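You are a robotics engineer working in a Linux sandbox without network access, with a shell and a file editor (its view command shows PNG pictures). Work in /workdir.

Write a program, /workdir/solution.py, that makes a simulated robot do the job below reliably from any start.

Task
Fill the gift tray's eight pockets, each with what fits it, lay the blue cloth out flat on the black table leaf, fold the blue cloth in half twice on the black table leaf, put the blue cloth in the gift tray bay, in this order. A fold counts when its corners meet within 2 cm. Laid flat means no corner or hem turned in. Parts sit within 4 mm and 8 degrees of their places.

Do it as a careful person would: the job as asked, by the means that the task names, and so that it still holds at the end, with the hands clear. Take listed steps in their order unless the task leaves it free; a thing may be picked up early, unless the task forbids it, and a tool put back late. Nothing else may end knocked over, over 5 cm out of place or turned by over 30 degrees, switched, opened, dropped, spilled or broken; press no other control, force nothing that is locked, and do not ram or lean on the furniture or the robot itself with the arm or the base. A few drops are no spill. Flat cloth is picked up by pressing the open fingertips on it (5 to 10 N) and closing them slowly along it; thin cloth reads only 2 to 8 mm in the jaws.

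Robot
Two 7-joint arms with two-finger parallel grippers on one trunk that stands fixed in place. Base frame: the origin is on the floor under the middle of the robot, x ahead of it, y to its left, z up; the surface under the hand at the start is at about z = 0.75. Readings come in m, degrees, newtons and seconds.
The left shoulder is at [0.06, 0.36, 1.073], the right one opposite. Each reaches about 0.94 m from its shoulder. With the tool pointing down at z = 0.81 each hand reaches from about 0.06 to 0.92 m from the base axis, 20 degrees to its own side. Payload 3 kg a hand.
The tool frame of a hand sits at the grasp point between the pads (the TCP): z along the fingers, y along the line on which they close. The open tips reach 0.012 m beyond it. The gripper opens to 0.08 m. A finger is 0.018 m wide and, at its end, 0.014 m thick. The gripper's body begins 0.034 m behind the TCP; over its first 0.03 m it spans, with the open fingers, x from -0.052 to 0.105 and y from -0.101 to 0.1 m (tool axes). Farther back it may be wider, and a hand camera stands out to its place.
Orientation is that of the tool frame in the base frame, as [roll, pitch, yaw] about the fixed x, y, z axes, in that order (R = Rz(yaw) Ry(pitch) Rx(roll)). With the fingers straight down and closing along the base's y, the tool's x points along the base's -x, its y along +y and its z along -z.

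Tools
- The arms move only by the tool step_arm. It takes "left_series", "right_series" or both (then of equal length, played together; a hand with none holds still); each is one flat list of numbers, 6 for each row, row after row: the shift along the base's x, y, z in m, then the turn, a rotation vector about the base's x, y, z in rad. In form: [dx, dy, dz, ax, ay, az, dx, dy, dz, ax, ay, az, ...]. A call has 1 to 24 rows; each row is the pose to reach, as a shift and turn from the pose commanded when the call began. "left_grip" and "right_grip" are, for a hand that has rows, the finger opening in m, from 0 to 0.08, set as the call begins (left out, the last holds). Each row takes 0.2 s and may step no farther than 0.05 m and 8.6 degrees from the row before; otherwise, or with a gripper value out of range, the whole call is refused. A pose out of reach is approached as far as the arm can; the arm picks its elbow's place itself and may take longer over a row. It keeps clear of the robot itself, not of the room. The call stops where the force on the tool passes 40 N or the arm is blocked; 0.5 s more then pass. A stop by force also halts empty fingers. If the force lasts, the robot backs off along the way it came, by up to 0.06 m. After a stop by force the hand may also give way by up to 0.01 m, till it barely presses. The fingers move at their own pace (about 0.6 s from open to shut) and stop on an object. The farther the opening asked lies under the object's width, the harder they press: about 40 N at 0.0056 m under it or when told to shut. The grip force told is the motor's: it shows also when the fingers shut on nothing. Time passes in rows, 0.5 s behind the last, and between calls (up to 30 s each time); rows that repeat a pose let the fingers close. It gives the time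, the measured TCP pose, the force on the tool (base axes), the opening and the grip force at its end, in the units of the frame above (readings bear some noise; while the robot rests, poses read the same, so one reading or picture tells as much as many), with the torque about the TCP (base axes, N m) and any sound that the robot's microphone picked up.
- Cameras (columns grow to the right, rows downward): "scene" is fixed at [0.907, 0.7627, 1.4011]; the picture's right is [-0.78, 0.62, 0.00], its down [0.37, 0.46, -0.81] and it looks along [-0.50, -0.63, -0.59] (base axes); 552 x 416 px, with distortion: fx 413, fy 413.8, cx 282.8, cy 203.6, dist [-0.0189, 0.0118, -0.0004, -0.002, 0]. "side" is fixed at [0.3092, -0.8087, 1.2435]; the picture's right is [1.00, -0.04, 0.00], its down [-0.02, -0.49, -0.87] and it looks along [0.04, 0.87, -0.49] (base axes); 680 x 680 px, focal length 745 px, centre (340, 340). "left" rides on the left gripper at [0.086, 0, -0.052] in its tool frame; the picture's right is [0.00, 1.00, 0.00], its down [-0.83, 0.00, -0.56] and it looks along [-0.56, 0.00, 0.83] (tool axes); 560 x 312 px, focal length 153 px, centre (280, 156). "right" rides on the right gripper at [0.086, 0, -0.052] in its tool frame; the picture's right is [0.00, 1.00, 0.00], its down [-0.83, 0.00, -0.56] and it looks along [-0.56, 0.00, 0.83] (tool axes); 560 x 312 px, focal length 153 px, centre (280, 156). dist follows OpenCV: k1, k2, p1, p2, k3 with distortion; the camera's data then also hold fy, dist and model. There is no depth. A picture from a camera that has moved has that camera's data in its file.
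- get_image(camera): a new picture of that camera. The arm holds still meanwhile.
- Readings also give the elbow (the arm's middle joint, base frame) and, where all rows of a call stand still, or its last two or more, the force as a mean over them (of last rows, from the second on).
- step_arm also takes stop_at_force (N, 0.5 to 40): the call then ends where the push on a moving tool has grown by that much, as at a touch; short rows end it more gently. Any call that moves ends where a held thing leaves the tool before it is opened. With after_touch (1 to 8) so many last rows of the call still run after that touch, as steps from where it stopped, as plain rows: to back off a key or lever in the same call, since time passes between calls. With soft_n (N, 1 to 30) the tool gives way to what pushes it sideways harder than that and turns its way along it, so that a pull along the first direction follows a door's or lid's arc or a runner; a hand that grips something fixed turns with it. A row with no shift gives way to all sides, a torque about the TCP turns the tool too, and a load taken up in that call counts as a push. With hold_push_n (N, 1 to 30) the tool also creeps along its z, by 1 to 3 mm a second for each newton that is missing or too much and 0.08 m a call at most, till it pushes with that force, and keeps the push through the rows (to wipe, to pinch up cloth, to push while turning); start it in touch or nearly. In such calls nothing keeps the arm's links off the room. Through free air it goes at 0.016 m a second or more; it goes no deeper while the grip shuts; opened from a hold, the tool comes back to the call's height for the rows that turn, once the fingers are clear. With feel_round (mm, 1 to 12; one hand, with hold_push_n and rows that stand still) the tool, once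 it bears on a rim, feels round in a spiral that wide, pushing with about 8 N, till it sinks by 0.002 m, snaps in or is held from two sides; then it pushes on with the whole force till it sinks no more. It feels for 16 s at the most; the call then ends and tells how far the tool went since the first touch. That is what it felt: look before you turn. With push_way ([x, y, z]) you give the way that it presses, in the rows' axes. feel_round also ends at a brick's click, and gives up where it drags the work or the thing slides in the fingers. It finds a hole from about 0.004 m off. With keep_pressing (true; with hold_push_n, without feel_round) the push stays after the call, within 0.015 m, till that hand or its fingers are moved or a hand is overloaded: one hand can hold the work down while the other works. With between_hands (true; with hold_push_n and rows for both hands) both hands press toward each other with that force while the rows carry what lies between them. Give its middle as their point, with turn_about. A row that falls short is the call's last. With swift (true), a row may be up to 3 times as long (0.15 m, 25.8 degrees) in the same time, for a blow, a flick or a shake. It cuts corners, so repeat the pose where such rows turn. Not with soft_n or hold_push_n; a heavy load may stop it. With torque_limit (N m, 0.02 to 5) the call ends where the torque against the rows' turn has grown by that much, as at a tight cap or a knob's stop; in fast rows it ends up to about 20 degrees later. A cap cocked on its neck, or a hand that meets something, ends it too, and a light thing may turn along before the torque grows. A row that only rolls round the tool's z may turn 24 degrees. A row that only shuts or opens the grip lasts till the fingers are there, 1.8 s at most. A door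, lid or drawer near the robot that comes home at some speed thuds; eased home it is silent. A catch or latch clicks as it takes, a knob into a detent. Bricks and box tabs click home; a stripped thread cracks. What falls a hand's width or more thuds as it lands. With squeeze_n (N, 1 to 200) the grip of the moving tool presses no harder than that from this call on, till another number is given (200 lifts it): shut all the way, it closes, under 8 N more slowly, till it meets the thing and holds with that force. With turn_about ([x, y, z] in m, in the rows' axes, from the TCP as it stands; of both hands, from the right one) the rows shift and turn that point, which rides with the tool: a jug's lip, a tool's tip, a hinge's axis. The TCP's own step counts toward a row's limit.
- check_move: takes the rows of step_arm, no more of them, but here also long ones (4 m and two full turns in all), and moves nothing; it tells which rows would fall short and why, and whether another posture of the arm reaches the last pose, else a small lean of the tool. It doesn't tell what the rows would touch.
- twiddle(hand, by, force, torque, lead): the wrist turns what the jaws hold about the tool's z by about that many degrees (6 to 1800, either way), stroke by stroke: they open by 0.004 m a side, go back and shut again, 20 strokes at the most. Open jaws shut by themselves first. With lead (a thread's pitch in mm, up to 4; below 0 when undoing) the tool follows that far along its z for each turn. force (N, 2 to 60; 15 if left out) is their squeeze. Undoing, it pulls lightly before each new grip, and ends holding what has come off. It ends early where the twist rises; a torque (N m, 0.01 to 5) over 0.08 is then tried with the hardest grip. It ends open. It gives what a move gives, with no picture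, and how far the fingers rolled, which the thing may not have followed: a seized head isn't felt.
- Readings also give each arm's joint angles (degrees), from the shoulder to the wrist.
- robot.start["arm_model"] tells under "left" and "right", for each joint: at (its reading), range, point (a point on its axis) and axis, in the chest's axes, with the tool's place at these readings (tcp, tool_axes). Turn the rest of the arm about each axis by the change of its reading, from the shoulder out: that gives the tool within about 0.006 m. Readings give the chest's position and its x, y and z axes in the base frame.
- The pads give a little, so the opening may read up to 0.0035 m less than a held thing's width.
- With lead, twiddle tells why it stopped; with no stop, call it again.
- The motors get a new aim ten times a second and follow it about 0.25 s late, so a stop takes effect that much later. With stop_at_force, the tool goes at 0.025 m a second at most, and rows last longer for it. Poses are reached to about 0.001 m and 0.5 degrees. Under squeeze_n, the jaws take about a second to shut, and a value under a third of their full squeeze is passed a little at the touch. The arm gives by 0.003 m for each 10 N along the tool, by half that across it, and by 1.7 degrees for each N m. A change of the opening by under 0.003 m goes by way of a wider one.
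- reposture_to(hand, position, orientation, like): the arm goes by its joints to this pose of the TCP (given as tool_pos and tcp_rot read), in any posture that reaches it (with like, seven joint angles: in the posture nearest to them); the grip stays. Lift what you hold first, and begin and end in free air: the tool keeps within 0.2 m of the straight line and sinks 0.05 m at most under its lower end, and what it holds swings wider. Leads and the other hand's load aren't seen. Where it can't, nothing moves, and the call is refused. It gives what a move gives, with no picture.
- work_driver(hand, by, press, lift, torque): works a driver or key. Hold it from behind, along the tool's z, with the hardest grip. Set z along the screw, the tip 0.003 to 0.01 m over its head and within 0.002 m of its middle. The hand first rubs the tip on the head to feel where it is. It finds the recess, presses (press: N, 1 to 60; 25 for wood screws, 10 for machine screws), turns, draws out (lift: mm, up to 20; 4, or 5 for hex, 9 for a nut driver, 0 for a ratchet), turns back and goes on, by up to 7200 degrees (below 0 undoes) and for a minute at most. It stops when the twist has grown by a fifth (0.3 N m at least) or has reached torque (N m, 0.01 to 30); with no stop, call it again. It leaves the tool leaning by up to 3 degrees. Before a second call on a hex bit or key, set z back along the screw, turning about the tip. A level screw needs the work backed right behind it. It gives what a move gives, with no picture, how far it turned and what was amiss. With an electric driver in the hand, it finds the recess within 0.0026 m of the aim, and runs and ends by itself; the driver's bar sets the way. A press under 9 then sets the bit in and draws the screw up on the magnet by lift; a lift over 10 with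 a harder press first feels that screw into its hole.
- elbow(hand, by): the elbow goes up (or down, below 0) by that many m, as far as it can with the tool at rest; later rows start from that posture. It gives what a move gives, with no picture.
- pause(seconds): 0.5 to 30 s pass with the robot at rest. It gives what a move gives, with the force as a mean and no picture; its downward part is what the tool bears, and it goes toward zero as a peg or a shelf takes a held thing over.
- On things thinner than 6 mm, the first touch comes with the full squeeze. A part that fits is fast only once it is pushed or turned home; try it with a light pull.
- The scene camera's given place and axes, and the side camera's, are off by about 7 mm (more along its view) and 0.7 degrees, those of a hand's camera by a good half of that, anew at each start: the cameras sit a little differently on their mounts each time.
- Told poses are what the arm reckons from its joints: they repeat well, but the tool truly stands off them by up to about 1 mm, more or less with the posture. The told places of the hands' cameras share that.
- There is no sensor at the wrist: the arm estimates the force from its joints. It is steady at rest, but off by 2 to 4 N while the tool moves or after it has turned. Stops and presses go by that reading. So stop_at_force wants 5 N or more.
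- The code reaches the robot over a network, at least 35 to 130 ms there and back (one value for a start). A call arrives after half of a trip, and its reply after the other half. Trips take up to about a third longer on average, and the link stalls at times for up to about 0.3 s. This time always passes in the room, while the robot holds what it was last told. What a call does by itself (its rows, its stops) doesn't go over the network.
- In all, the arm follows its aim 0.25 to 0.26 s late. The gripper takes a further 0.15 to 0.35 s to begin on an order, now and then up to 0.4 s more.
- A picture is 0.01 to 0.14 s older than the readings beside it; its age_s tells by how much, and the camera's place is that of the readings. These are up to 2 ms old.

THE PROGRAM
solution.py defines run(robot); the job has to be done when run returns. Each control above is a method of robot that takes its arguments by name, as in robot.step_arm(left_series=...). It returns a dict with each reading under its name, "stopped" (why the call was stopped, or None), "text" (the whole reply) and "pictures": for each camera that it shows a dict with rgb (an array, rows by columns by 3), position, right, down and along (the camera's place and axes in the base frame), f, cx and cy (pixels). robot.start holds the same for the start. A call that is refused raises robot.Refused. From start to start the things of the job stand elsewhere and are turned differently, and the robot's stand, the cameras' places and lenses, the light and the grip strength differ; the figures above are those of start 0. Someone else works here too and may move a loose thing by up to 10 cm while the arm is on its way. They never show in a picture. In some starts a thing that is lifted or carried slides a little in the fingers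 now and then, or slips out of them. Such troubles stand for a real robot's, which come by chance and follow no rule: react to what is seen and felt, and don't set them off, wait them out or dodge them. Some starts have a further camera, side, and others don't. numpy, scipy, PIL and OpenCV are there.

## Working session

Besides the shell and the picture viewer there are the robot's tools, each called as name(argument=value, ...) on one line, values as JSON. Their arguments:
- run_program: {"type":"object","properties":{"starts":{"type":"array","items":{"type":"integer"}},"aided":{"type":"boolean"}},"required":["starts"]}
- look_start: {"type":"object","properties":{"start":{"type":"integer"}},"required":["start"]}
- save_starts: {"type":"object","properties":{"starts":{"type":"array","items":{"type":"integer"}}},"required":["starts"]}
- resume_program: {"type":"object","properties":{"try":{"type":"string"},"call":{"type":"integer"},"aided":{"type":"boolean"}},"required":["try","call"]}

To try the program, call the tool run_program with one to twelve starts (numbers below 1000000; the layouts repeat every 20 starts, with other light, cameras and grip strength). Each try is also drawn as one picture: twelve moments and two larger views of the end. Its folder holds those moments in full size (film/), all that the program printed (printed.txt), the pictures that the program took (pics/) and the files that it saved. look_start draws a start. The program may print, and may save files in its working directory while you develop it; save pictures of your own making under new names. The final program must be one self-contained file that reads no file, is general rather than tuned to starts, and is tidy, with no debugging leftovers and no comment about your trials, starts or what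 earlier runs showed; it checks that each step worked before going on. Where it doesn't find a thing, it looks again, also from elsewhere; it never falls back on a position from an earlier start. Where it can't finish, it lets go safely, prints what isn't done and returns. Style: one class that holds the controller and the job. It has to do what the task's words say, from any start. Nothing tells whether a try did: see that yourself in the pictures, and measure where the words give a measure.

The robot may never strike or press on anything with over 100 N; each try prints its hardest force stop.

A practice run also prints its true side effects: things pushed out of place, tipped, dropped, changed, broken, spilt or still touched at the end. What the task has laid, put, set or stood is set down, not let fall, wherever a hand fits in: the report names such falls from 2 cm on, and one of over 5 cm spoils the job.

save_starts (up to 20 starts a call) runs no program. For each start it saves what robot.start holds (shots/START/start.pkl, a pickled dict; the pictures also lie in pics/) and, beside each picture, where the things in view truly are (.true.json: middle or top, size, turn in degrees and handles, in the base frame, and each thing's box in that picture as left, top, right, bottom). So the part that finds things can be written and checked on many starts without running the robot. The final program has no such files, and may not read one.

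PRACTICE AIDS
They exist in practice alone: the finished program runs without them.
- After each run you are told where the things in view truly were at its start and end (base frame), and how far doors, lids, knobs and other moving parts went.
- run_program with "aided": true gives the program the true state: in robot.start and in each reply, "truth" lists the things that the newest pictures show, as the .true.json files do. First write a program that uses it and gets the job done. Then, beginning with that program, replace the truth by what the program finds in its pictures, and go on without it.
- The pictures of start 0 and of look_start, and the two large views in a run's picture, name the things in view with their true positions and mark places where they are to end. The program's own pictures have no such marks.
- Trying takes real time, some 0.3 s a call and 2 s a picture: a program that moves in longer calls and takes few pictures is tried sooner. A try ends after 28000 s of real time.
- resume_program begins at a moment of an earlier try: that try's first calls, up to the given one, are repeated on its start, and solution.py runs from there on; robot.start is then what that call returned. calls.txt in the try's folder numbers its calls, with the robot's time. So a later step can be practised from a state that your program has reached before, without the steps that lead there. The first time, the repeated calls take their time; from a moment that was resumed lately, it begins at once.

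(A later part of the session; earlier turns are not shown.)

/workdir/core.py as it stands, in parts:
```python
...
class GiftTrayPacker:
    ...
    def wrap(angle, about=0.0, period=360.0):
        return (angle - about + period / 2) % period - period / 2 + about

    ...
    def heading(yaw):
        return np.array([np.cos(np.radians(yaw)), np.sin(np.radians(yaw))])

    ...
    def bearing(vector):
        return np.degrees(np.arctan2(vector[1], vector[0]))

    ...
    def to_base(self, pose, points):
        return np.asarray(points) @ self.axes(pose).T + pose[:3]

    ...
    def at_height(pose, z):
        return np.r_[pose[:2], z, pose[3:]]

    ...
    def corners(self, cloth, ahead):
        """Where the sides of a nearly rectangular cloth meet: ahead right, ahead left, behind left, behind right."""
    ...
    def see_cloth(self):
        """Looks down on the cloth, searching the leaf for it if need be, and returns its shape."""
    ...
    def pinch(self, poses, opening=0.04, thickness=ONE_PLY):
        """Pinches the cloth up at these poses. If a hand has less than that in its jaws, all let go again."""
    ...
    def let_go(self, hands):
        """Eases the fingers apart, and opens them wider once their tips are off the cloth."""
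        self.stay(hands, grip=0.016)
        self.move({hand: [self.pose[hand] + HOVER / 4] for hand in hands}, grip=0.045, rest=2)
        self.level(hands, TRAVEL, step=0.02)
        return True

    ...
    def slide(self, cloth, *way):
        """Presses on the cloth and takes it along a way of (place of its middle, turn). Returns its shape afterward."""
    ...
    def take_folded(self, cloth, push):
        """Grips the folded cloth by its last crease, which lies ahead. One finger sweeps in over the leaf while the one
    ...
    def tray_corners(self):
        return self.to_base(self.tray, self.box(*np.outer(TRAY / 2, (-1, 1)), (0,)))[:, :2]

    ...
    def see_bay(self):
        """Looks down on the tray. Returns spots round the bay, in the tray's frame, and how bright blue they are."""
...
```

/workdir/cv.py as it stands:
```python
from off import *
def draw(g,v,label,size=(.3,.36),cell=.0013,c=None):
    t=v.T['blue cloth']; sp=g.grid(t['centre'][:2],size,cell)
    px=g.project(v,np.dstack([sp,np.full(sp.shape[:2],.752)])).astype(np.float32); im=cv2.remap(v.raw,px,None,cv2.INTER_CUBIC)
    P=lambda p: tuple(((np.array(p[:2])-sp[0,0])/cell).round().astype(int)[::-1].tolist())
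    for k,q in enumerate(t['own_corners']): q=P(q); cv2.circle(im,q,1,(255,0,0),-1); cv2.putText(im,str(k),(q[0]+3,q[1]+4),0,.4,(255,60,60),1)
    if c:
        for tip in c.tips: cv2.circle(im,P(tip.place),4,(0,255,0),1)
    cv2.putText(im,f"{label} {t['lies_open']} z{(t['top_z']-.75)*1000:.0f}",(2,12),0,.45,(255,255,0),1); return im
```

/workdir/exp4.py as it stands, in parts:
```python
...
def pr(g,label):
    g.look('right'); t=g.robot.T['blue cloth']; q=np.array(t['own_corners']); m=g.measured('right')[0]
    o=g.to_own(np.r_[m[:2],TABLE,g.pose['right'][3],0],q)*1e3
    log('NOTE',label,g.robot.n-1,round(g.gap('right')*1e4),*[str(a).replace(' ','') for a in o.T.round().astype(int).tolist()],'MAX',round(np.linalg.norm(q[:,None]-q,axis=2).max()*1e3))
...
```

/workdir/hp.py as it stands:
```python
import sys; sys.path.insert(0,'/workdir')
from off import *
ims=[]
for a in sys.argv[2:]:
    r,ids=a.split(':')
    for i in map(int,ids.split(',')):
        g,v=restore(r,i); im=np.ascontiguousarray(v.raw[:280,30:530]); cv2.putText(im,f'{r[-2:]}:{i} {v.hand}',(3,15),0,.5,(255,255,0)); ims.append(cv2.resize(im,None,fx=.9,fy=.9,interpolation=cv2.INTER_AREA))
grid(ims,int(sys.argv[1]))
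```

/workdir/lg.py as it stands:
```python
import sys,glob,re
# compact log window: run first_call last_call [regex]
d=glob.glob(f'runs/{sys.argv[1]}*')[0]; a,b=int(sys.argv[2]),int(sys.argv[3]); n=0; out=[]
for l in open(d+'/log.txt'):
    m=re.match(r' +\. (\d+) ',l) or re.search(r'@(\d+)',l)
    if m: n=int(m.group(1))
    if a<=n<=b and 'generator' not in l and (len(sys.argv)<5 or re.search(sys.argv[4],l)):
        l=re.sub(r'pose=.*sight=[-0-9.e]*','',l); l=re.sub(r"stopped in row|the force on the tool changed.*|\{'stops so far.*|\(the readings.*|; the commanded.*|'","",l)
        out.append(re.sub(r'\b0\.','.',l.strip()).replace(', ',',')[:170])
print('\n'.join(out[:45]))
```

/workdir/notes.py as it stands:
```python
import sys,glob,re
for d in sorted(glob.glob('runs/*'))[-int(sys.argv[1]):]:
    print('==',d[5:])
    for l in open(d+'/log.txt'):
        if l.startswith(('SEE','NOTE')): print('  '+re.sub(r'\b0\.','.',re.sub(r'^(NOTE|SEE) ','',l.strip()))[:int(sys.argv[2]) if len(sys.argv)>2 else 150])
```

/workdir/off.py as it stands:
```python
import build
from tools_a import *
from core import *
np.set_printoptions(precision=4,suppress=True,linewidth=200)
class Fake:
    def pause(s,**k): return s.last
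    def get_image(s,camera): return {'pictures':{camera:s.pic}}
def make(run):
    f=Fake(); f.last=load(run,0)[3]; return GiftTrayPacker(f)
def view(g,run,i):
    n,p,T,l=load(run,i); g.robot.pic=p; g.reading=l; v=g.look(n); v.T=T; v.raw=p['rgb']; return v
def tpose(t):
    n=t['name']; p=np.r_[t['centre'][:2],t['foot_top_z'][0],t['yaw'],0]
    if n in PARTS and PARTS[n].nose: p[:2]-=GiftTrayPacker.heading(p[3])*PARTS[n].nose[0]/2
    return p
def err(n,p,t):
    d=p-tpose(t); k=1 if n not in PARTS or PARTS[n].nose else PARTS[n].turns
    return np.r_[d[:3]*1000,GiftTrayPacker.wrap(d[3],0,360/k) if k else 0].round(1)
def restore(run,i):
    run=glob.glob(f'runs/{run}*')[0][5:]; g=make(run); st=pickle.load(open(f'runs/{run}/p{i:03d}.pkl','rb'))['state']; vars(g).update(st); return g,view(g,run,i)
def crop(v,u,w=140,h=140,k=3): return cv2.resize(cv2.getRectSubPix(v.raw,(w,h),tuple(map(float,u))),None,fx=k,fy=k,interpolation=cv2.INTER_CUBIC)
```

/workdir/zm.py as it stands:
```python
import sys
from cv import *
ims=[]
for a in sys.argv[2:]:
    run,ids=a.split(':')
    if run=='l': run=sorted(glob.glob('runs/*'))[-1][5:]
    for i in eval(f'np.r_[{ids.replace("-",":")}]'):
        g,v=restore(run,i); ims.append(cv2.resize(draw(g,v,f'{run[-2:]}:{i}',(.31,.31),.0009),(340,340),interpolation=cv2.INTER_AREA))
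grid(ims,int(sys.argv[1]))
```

View /workdir/tmp/a.png

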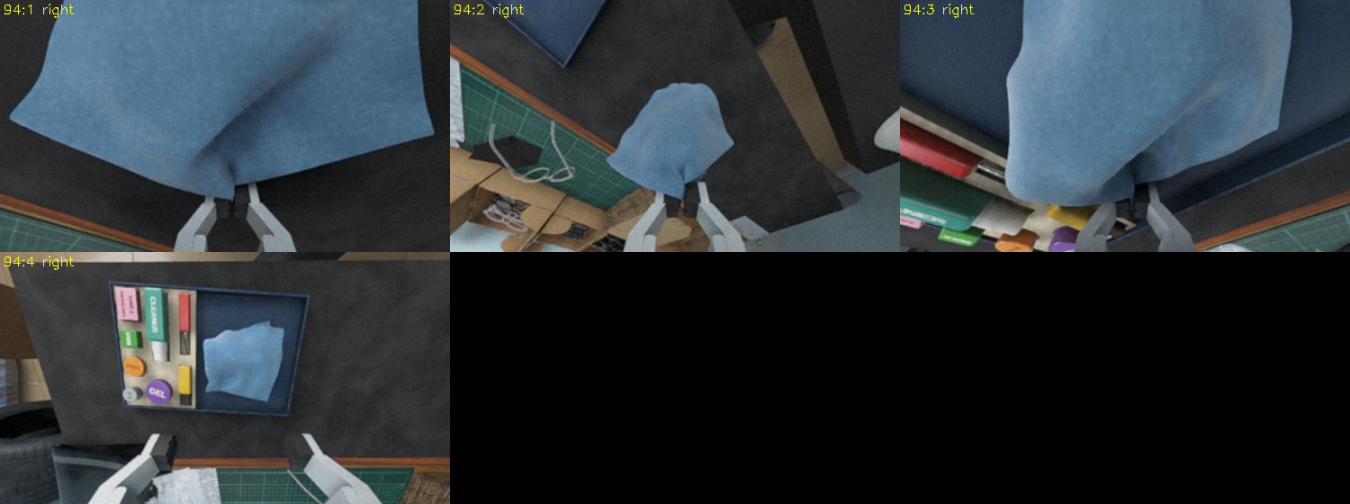

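```bash
cd /workdir; cat >> exp4.py <<'E'
def low(g,z=.035,h0=-75,d=.018,op=.06,x0=-.06):
    c=g.see_cloth(); mid=g.to_base(g.tray,(0,BAY_Y,0))[:2]; out=g.bearing(g.corners(c,0)[1]-c.middle)
    c=g.slide(c,(c.middle,0),(np.r_[mid[0]+x0,g.tray_corners()[:,1].max()+.11],h0-out))
    A=g.corners(c,h0-45)[1]; out=g.bearing(A-c.middle)
    if not g.pinch({'right':np.r_[A-d*g.heading(out),TOUCH,out,0]},op): return
    pr(g,'pin'); way=g.wrap(g.tray[3]+45,-45,90); end=mid+(.092-d)*g.heading(way); p=g.pose['right']
    g.go('right',g.at_height(p,TOUCH+z),np.r_[mid+[-.025,0],TOUCH+z,-60,0],step=.012); pr(g,'mid')
    g.go('right',np.r_[end-[.04,-.01],TOUCH+.02,way,0],np.r_[end,TOUCH+TRAY_FLOOR+.004,way,0],step=.012); pr(g,'landed'); g.let_go(['right']); g.see_bay()
def old(g,push=0,**k):
    c=g.see_cloth(); g.take_folded(c,push); pr(g,'pin')
    lo=g.lower
    def l(*a,**kw): r=lo(*a,**kw); pr(g,'way'); return r
    g.lower=l; g.tow(); g.let_go(['right']); g.see_bay()
E
cat > tmp/queue.txt <<'E'
093_start114 low(g)
093_start114 old(g)
E
```

```text
(no output)
```

resume_program(try="093_start114", call=433, aided=true)

```text
start 114: the program ran to its end; ended at 803 s after 29 calls; force stops 1, the hardest at 40 N; side effects: none; picture: runs/095_start114/film.png
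truly, at the start (base frame, m): gift tray middle [0.384, -0.36, 0.758], turned -4.0 degrees; cleaner bottle middle [0.338, 0.262, 0.763], turned -93.0 degrees; mini driver middle [0.368, 0.154, 0.758], turned 62.0 degrees; lens brush middle [0.472, 0.468, 0.759], turned -18.0 degrees; gel pot middle [0.299, 0.132, 0.761], turned 2.0 degrees; pad pot middle [0.44, 0.221, 0.76], turned 95.0 degrees; screw vial middle [0.496, 0.124, 0.763], turned -173.0 degrees; hook box middle [0.504, 0.334, 0.759], turned -111.0 degrees; wax cube middle [0.416, 0.318, 0.761], turned 42.0 degrees; blue cloth middle [0.377, -0.046, 0.767], its own corners [[0.319, 0.032, 0.751], [0.358, -0.056, 0.751], [0.447, -0.14, 0.751], [0.41, 0.058, 0.751]], 37% lying open; black table leaf top [0.418, 0.0, 0.75], turned -90.0 degrees; gift tray bay top [0.388, -0.301, 0.753], turned -4.0 degrees; corner tab middle [0.654, 0.212, 0.805], turned to 0.0 degrees (shut 0.0, open 90.0); box near end wall middle [0.646, 0.166, 0.806], turned to 3.0 degrees (shut 0.0, open 90.0); box near end wall middle [0.645, 0.164, 0.803], turned to 0.0 degrees (shut 0.0, open 90.0); lid ear middle [0.662, 0.256, 0.804], turned to 0.0 degrees (shut 0.0, open 90.0)
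truly, at the end (base frame, m): gift tray middle [0.384, -0.359, 0.758], turned -4.0 degrees; cleaner bottle middle [0.343, -0.431, 0.767], turned -4.0 degrees; mini driver middle [0.34, -0.392, 0.762], turned -4.0 degrees; lens brush middle [0.432, -0.398, 0.763], turned -4.0 degrees; gel pot middle [0.44, -0.44, 0.765], turned 70.0 degrees; pad pot middle [0.4, -0.474, 0.764], turned 76.0 degrees; screw vial middle [0.443, -0.483, 0.767], turned 168.0 degrees; hook box middle [0.313, -0.47, 0.763], turned 176.0 degrees; wax cube middle [0.359, -0.472, 0.765], turned 177.0 degrees; blue cloth middle [0.386, -0.308, 0.758], its own corners [[0.334, -0.243, 0.758], [0.335, -0.248, 0.76], [0.327, -0.251, 0.756], [0.334, -0.246, 0.757]], 25% lying open; black table leaf top [0.418, 0.0, 0.75], turned -90.0 degrees; gift tray bay top [0.388, -0.3, 0.753], turned -4.0 degrees; left temple arm middle [0.65, -0.159, 0.779], turned to -0.0 degrees (shut 85.0, open 0.0); clear plastic bag middle [0.711, -0.387, 0.753], its own corners [[0.605, -0.352, 0.755], [0.614, -0.443, 0.751], [0.823, -0.422, 0.751], [0.814, -0.33, 0.755]], 100% lying open; clear plastic bag middle [0.713, -0.415, 0.758], its own corners [[0.603, -0.391, 0.759], [0.623, -0.481, 0.762], [0.827, -0.438, 0.753], [0.809, -0.348, 0.759]], 100% lying open; clear plastic bag middle [0.715, -0.414, 0.755], its own corners [[0.604, -0.408, 0.754], [0.638, -0.492, 0.764], [0.832, -0.418, 0.753], [0.8, -0.333, 0.759]], 100% lying open
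truly, parts that move: corner tab turns from 0 (shut) to 90 (open) degrees: 0 at the start, 0 to 5 on the way, 5 at the end; box near end wall turns from 0 (shut) to 90 (open) degrees: 3 at the start, 3 to 3 on the way, 3 at the end; box near end wall turns from 0 (shut) to 90 (open) degrees: 0 at the start, 0 to 0 on the way, 0 at the end; lid ear turns from 0 (shut) to 90 (open) degrees: 0 at the start, 0 to 90 on the way, 90 at the end; corner tab turns from 0 (shut) to 90 (open) degrees: 5 at the start, 5 to 5 on the way, 5 at the end; left temple arm turns from 85 (shut) to 0 (open) degrees: -0 at the start, -0 to -0 on the way, -0 at the end; corner tab turns from 0 (shut) to 90 (open) degrees: 0 at the start, 0 to 0 on the way, 0 at the end; box near end wall turns from 0 (shut) to 90 (open) degrees: 0 at the start, 0 to 0 on the way, 0 at the end
```

resume_program(try="093_start114", call=433, aided=true)

```text
start 114: the program ran to its end; ended at 789 s after 29 calls; force stops 0; side effects: none; picture: runs/096_start114/film.png
truly, at the start (base frame, m): gift tray middle [0.384, -0.36, 0.758], turned -4.0 degrees; cleaner bottle middle [0.338, 0.262, 0.763], turned -93.0 degrees; mini driver middle [0.368, 0.154, 0.758], turned 62.0 degrees; lens brush middle [0.472, 0.468, 0.759], turned -18.0 degrees; gel pot middle [0.299, 0.132, 0.761], turned 2.0 degrees; pad pot middle [0.44, 0.221, 0.76], turned 95.0 degrees; screw vial middle [0.496, 0.124, 0.763], turned -173.0 degrees; hook box middle [0.504, 0.334, 0.759], turned -111.0 degrees; wax cube middle [0.416, 0.318, 0.761], turned 42.0 degrees; blue cloth middle [0.377, -0.046, 0.767], its own corners [[0.319, 0.032, 0.751], [0.358, -0.056, 0.751], [0.447, -0.14, 0.751],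 [0.41, 0.058, 0.751]], 37% lying open; black table leaf top [0.418, 0.0, 0.75], turned -90.0 degrees; gift tray bay top [0.388, -0.301, 0.753], turned -4.0 degrees; corner tab middle [0.654, 0.212, 0.805], turned to 0.0 degrees (shut 0.0, open 90.0); box near end wall middle [0.646, 0.166, 0.806], turned to 3.0 degrees (shut 0.0, open 90.0); box near end wall middle [0.645, 0.164, 0.803], turned to 0.0 degrees (shut 0.0, open 90.0); lid ear middle [0.662, 0.256, 0.804], turned to 0.0 degrees (shut 0.0, open 90.0)
truly, at the end (base frame, m): gift tray middle [0.384, -0.359, 0.758], turned -4.0 degrees; cleaner bottle middle [0.343, -0.431, 0.767], turned -4.0 degrees; mini driver middle [0.34, -0.392, 0.762], turned -4.0 degrees; lens brush middle [0.432, -0.398, 0.763], turned -4.0 degrees; gel pot middle [0.44, -0.44, 0.765], turned 70.0 degrees; pad pot middle [0.4, -0.474, 0.764], turned 76.0 degrees; screw vial middle [0.443, -0.483, 0.767], turned 168.0 degrees; hook box middle [0.313, -0.47, 0.763], turned 176.0 degrees; wax cube middle [0.359, -0.472, 0.765], turned 177.0 degrees; blue cloth middle [0.383, -0.292, 0.758], its own corners [[0.328, -0.228, 0.76], [0.32, -0.251, 0.76], [0.324, -0.233, 0.755], [0.329, -0.23, 0.758]], 26% lying open; black table leaf top [0.418, 0.0, 0.75], turned -90.0 degrees; gift tray bay top [0.388, -0.3, 0.753], turned -4.0 degrees; left temple arm middle [0.65, -0.159, 0.779], turned to -0.0 degrees (shut 85.0, open 0.0); clear plastic bag middle [0.711, -0.387, 0.753], its own corners [[0.605, -0.352, 0.755], [0.614, -0.443, 0.751], [0.823, -0.422, 0.751], [0.814, -0.33, 0.755]], 100% lying open; clear plastic bag middle [0.713, -0.415, 0.758], its own corners [[0.603, -0.391, 0.759], [0.623, -0.481, 0.762], [0.827, -0.438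, 0.753], [0.809, -0.348, 0.759]], 100% lying open; clear plastic bag middle [0.715, -0.414, 0.755], its own corners [[0.604, -0.408, 0.754], [0.638, -0.492, 0.764], [0.832, -0.418, 0.753], [0.8, -0.333, 0.759]], 100% lying open
truly, parts that move: corner tab turns from 0 (shut) to 90 (open) degrees: 0 at the start, 0 to 0 on the way, 0 at the end; box near end wall turns from 0 (shut) to 90 (open) degrees: 3 at the start, 3 to 3 on the way, 3 at the end; box near end wall turns from 0 (shut) to 90 (open) degrees: 0 at the start, 0 to 0 on the way, 0 at the end; lid ear turns from 0 (shut) to 90 (open) degrees: 0 at the start, 0 to 0 on the way, 0 at the end; corner tab turns from 0 (shut) to 90 (open) degrees: 5 at the start, 5 to 5 on the way, 5 at the end; left temple arm turns from 85 (shut) to 0 (open) degrees: -0 at the start, -0 to -0 on the way, -0 at the end; corner tab turns from 0 (shut) to 90 (open) degrees: 0 at the start, 0 to 0 on the way, 0 at the end; box near end wall turns from 0 (shut) to 90 (open) degrees: 0 at the start, 0 to 0 on the way, 0 at the end
```

```bash
cd /workdir; python3 notes.py 2; python3 hp.py 3 095:3,4,5 096:4,5,7
```

```text
== 095_start114
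  093_start114 low(g)
  0 SQUARE @4 .25 .26 [130,131] .97 z14 s [-5,-3,7,-1] t [-1,1,-4,4] z [3,6,2,3] MAX 12
  1 SQUARE @13 .26 .27 [129,131] .98 z13 s [3,2,-7,3] t [4,1,-4,-1] z [3,6,2,3] MAX 12
  pin 2 38 [-150,-148,-147,-146] [6,5,-6,4] [3,6,1,2] MAX 13
  mid 3 38 [-140,-136,-139,-137] [39,36,27,36] [1,3,1,1] MAX 12
  landed 4 38 [-151,-147,-150,-149] [-2,-4,-13,-5] [7,9,6,6] MAX 11
== 096_start114
  093_start114 old(g)
  0 SQUARE @4 .25 .26 [130,131] .97 z14 s [-5,-3,7,-1] t [-1,1,-4,4] z [3,6,2,3] MAX 12
  take_folded
  pin 1 38 [-54,-56,-58,-51] [103,92,92,99] [3,6,1,3] MAX 12
  way 2 35 [-51,-57,-55,-48] [110,91,99,106] [3,6,1,3] MAX 20
  way 3 35 [-90,-87,-90,-85] [81,59,69,79] [5,7,1,3] MAX 23
  way 4 35 [-68,-72,-71,-64] [84,61,71,80] [4,6,1,3] MAX 23
  way 5 35 [-66,-70,-69,-62] [89,67,78,86] [2,10,1,2] MAX 23
  way 6 35 [-63,-69,-67,-62] [110,84,104,108] [10,11,5,9] MAX 27
```

View /workdir/tmp/a.png

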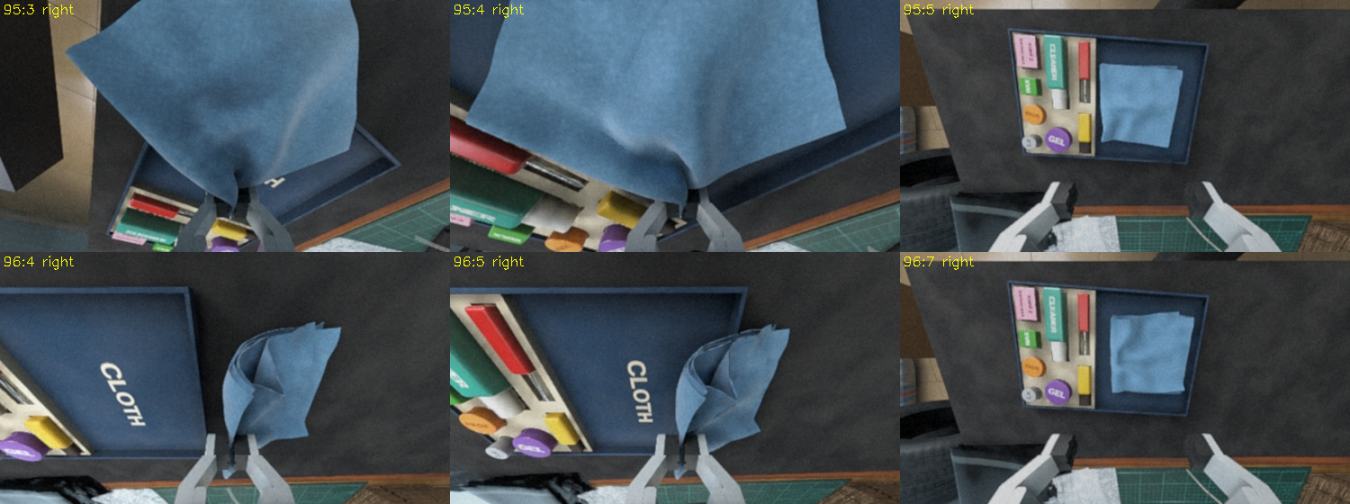

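```bash
cd /workdir; grep -h -B2 -A2 STOP runs/094*/log.txt runs/095*/log.txt | cut -c1-260; grep -h STOP runs/093*/log.txt | grep -v stop_at_force | sed -E 's/.*(\{.*\}) STOP/\1/; s/[0-9]+/N/g' | cut -c1-170 | sort | uniq -c | sort -rn | head -5
```

```text
      . 5 755.8 r [0.4539, 0.0034, 0.8148] F[-0.2, 0.0, 0.8] g0.0599 {'right_grip': 0.06}   
      . 6 758.2 r [0.4538, 0.0034, 0.7702] F[1.2, -0.2, -0.1] g0.0599 {'stop_at_force': 10}   
      . 7 759.6 r [0.4538, 0.0028, 0.7616] F[1.6, -0.4, 0.7] g0.0599 {'hold_push_n': 7} STOP stopped in row 4 (right hand): the force on the tool passed its limit at 40 N (the readings are from after the stop); the commanded pose is now the measured one  {'sto
      . 8 761.0 r [0.4538, 0.0031, 0.7615] F[-0.2, -1.4, 5.9] g0.0599 {'hold_push_n': 7}   {'stops so far': '1, the hardest at 40 N'}
 press ({right:[0.4542, 0.0032, 0.764, 45.1765, 0.0]}, 0.06, 7) -> True @8
      . 9 763.2 r [0.4539, 0.0029, 0.7616] F[1.7, -1.0, 0.5] g0.0338 {'hold_push_n': 7, 'squeeze_n': 7.5, 'right_grip': 0.0} STOP stopped in row 1 (right hand): the force on the tool passed its limit at 40 N (the readings are from after the stop); the commande
      . 10 764.6 r [0.4542, 0.0033, 0.7615] F[1.1, -2.2, 5.5] g0.0038 {'hold_push_n': 4, 'squeeze_n': 30, 'right_grip': 0.0}   {'stops so far': '2, the hardest at 40 N'}
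pinch ({right:[0.4542, 0.0032, 0.764, 45.1765, 0.0]}, 0.06) -> True @10
--
      . 17 782.3 r [0.3464, -0.1656, 0.762] F[-3.9, -0.5, 6.3] g0.0599 {'hold_push_n': 7}   
 press ({right:[0.3467, -0.1663, 0.764, -74.297, 0.0]}, 0.06, 7) -> True @17
      . 18 783.6 r [0.3468, -0.1655, 0.762] F[-0.5, -1.7, 1.3] g0.057 {'hold_push_n': 7, 'squeeze_n': 7.5, 'right_grip': 0.0} STOP stopped in row 1 (right hand): the force on the tool passed its limit at 40 N (the readings are from after the stop); the command
      . 19 789.4 r [0.3465, -0.1656, 0.762] F[-1.2, -1.1, 3.8] g0.0038 {'hold_push_n': 4, 'squeeze_n': 30, 'right_grip': 0.0}   {'stops so far': '1, the hardest at 40 N'}
pinch ({right:[0.3467, -0.1663, 0.764, -74.297, 0.0]}, 0.06) -> True @19
      2       . N N.N r [N.N, N.N, N.N] F[-N.N, -N.N, N.N] gN.N  STOP stopped in row N (right hand): the held thing left the tool; the commanded pose is now the measured one  {'s
      1 {'hold_push_n': N} stopped in row N (right hand): the force on the tool passed its limit at N N (the readings are from after the stop); the commanded pose is now the meas
      1 {'hold_push_n': N} stopped in row N (left hand): the force on the tool passed its limit at N N (the readings are from after the stop); the commanded pose is now the measu
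      1 {'hold_push_n': N, 'squeeze_n': N.N, 'left_grip': N.N, 'right_grip': N.N} stopped in row N (right hand): the force on the tool passed its limit at N N (the readings are f
      1 {'hold_push_n': N, 'squeeze_n': N, 'right_grip': N.N} stopped in row N (right hand): the held thing left the tool; the commanded pose is now the measured one  {'stops so 
```

```bash
cd /workdir; for r in 108 116; do grep -h -B7 "NOTE no pinch" runs/093_start$r/log.txt | grep "'squeeze_n': 30" | sed -E 's/\{.*//; s/0\././g; s/, /,/g' | cut -c8-140; done; python3 lg.py 093_start111 300 700 'SEE|NOTE iron|slide' | cut -c1-110 | head -28
```

```text
 335 533.3 l [.5608,.0909,.7638] F[1.1,.4,2.9] g.0 r [.5685,-.0619,.7636] F[1.4,-.7,4.4] g.002 
 349 563.4 l [.5484,.0906,.7643] F[-.3,.0,4.2] g.0 r [.5614,-.0581,.7637] F[2.0,.8,4.4] g.002 
 364 594.9 l [.5435,.0887,.7639] F[-4.2,-3.2,5.9] g.0 r [.5525,-.0557,.7636] F[2.6,.6,4.6] g.002 
 336 54.4 l [.6174,.0725,.7645] F[-1.5,1.0,5.7] g.0 r [.6445,-.0583,.7648] F[1.6,-.3,3.8] g.0023 
 358 585.6 l [.6113,.0728,.7652] F[-1.7,-2.3,4.3] g.0 r [.6422,-.0572,.7632] F[.9,-.5,4.5] g.0023 
 442 789.9 l [.6292,.0683,.7637] F[1.4,-1.2,3.3] g.0025 r [.6137,-.0778,.7644] F[-.7,-.5,3.2] g.0 
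 519 969.5 l [.6451,.0784,.7646] F[.9,.9,4.9] g.0027 r [.6152,-.0922,.7642] F[.0,-2.3,4.8] g.0 
 533 1005.8 l [.6403,.0736,.7647] F[.8,.1,5.0] g.0027 r [.6196,-.0936,.764] F[1.2,2.1,3.8] g.0 
 547 1036.9 l [.6349,.0653,.7641] F[-1.1,-1.7,4.9] g.0046 r [.6198,-.0902,.7641] F[.4,1.7,5.3] g.0 
SEE 94 ? @381 .35 .34 [153,193] .72 z47 [105,97,211,106] [201,126] 2:.0 3:.0 0:.0 -:1.6
slide (cloth,([.612,.04],0),([.612,.04],27.63),([.6692,.0058],27.63)) -> cloth @390
SEE 96 ? @412 .74 .73 [230,243] .81 z20 [130,214,232,232] [311,246] -:.1 2:.1 3:.4 0:.1
slide (cloth,([.612,.04],0),([.612,.04],99.55),([.5812,-.0086],99.55)) -> cloth @421
slide (cloth,([.612,.04],0),([.612,.04],31.05),([.6212,.0009],31.05)) -> cloth @429
slide (cloth,([.6003,-.0135],18)) -> cloth @437
SEE 100 ? @458 .75 .74 [227,249] .82 z19 [122,229,221,245] [329,236] 0:.1 -:4.4 2:4.2 3:.4
slide (cloth,([.612,.04],0),([.612,.04],167.8),([.5985,-.0085],167.8)) -> cloth @467
slide (cloth,([.5958,-.0069],16.46)) -> cloth @475
SEE 103 ? @495 .96 .94 [245,247] .97 z10 [238,235,235,243] [340,333] 2:.5 3:3.5 0:.4 1:1.3
SEE 104 ? @504 .8 .78 [242,243] .83 z19 [240,234,141,243] [308,294] 0:.7 1:1.3 2:.4 3:1.2
slide (cloth,([.612,.04],0),([.612,.04],-177.3)) -> cloth @504
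NOTE iron
SEE 105 ? @513 .93 .92 [244,247] .95 z14 [240,236,225,242] [340,327] 3:1.9 0:1.0 1:.8 2:.2
slide (cloth,([.592,.0],34.61),([.487,.0],34.61),([.487,.0],34.61),([.487,.0],34.61),([.602,.0],34.61)) -> clo
SEE 106 ? @520 .81 .8 [232,247] .87 z18 [227,238,174,245] [326,299] 0:.7 1:1.0 2:.4 3:1.6
slide (cloth,([.612,.04],0),([.612,.04],-94.33)) -> cloth @520
NOTE iron
SEE 107 ? @529 .77 .76 [234,250] .81 z23 [236,237,183,215] [323,289] 1:2.0 2:.9 3:1.2 0:1.1
slide (cloth,([.592,.0],-16.22),([.487,.0],-16.22),([.487,.0],-16.22),([.487,.0],-16.22),([.602,.0],-16.22)) -
slide (cloth,([.612,.04],0),([.612,.04],107.5),([.5931,.0082],107.5)) -> cloth @538
slide (cloth,([.5863,.0138],17.8)) -> cloth @545
SEE 110 ? @567 .88 .87 [243,244] .91 z24 [228,239,240,225] [333,327] 3:1.2 0:1.7 1:.1 2:.2
SEE 111 ? @576 .69 .68 [241,247] .71 z31 [241,242,146,185] [295,266] 0:.5 1:.7 2:.8 3:1.3
slide (cloth,([.612,.04],0),([.612,.04],-178)) -> cloth @576
slide (cloth,([.6032,-.0097],11.37)) -> cloth @584
SEE 113 ? @606 .84 .82 [237,253] .86 z23 [236,239,183,239] [321,312] 0:.6 1:.2 2:4.5 3:1.4
SEE 114 ? @615 .73 .71 [226,249] .79 z20 [218,243,228,187] [334,281] 2:.7 3:1.2 0:1.6 1:.5
```

```bash
cd /workdir; grep -h -B14 "NOTE no pinch" runs/093_start1{08,16}/log.txt | grep -c .; grep -hE "^(see|SEE|NOTE no pinch)" runs/093_start108/log.txt | cut -c1-22 | head -9 | tr '\n' ';'; echo; grep -hE "^(see|SEE|NOTE no pinch)" runs/093_start116/log.txt | cut -c1-18 | head -24| tr '\n' ';'; sed -i 's/(340,340)/(280,280)/' zm.py; python3 zm.py 4 093_start111:103,104,105,106,110,111 093_start108:80 093_start116:111
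```

```text
143
SEE 76 ? @287 0.37 0.3;see 77 ? @297 0.42 0.4;SEE 78 ? @319 0.52 0.5;see 79 ? @328 0.52 0.5;NOTE no pinch @339 [0.;see 80 ? @342 0.55 0.5;NOTE no pinch @353 [0.;see 81 ? @356 0.58 0.5;NOTE no pinch @368 [0.;
SEE 97 ? @321 0.33;see 98 ? @329 0.38;NOTE no pinch @340;see 99 ? @343 0.38;see 100 ? @351 0.3;NOTE no pinch @362;see 101 ? @365 0.4;SEE 102 ? @388 0.5;see 103 ? @398 0.5;SEE 104 ? @426 0.4;see 105 ? @435 0.4;NOTE no pinch @446;see 106 ? @449 0.4;SEE 107 ? @472 0.5;see 108 ? @480 0.5;SEE 109 ? @503 0.5;see 110 ? @512 0.5;NOTE no pinch @523;see 111 ? @526 0.5;NOTE no pinch @537;see 112 ? @540 0.5;NOTE no pinch @551;see 113 ? @554 0.5;SEE 114 ? @556 0.5;
```

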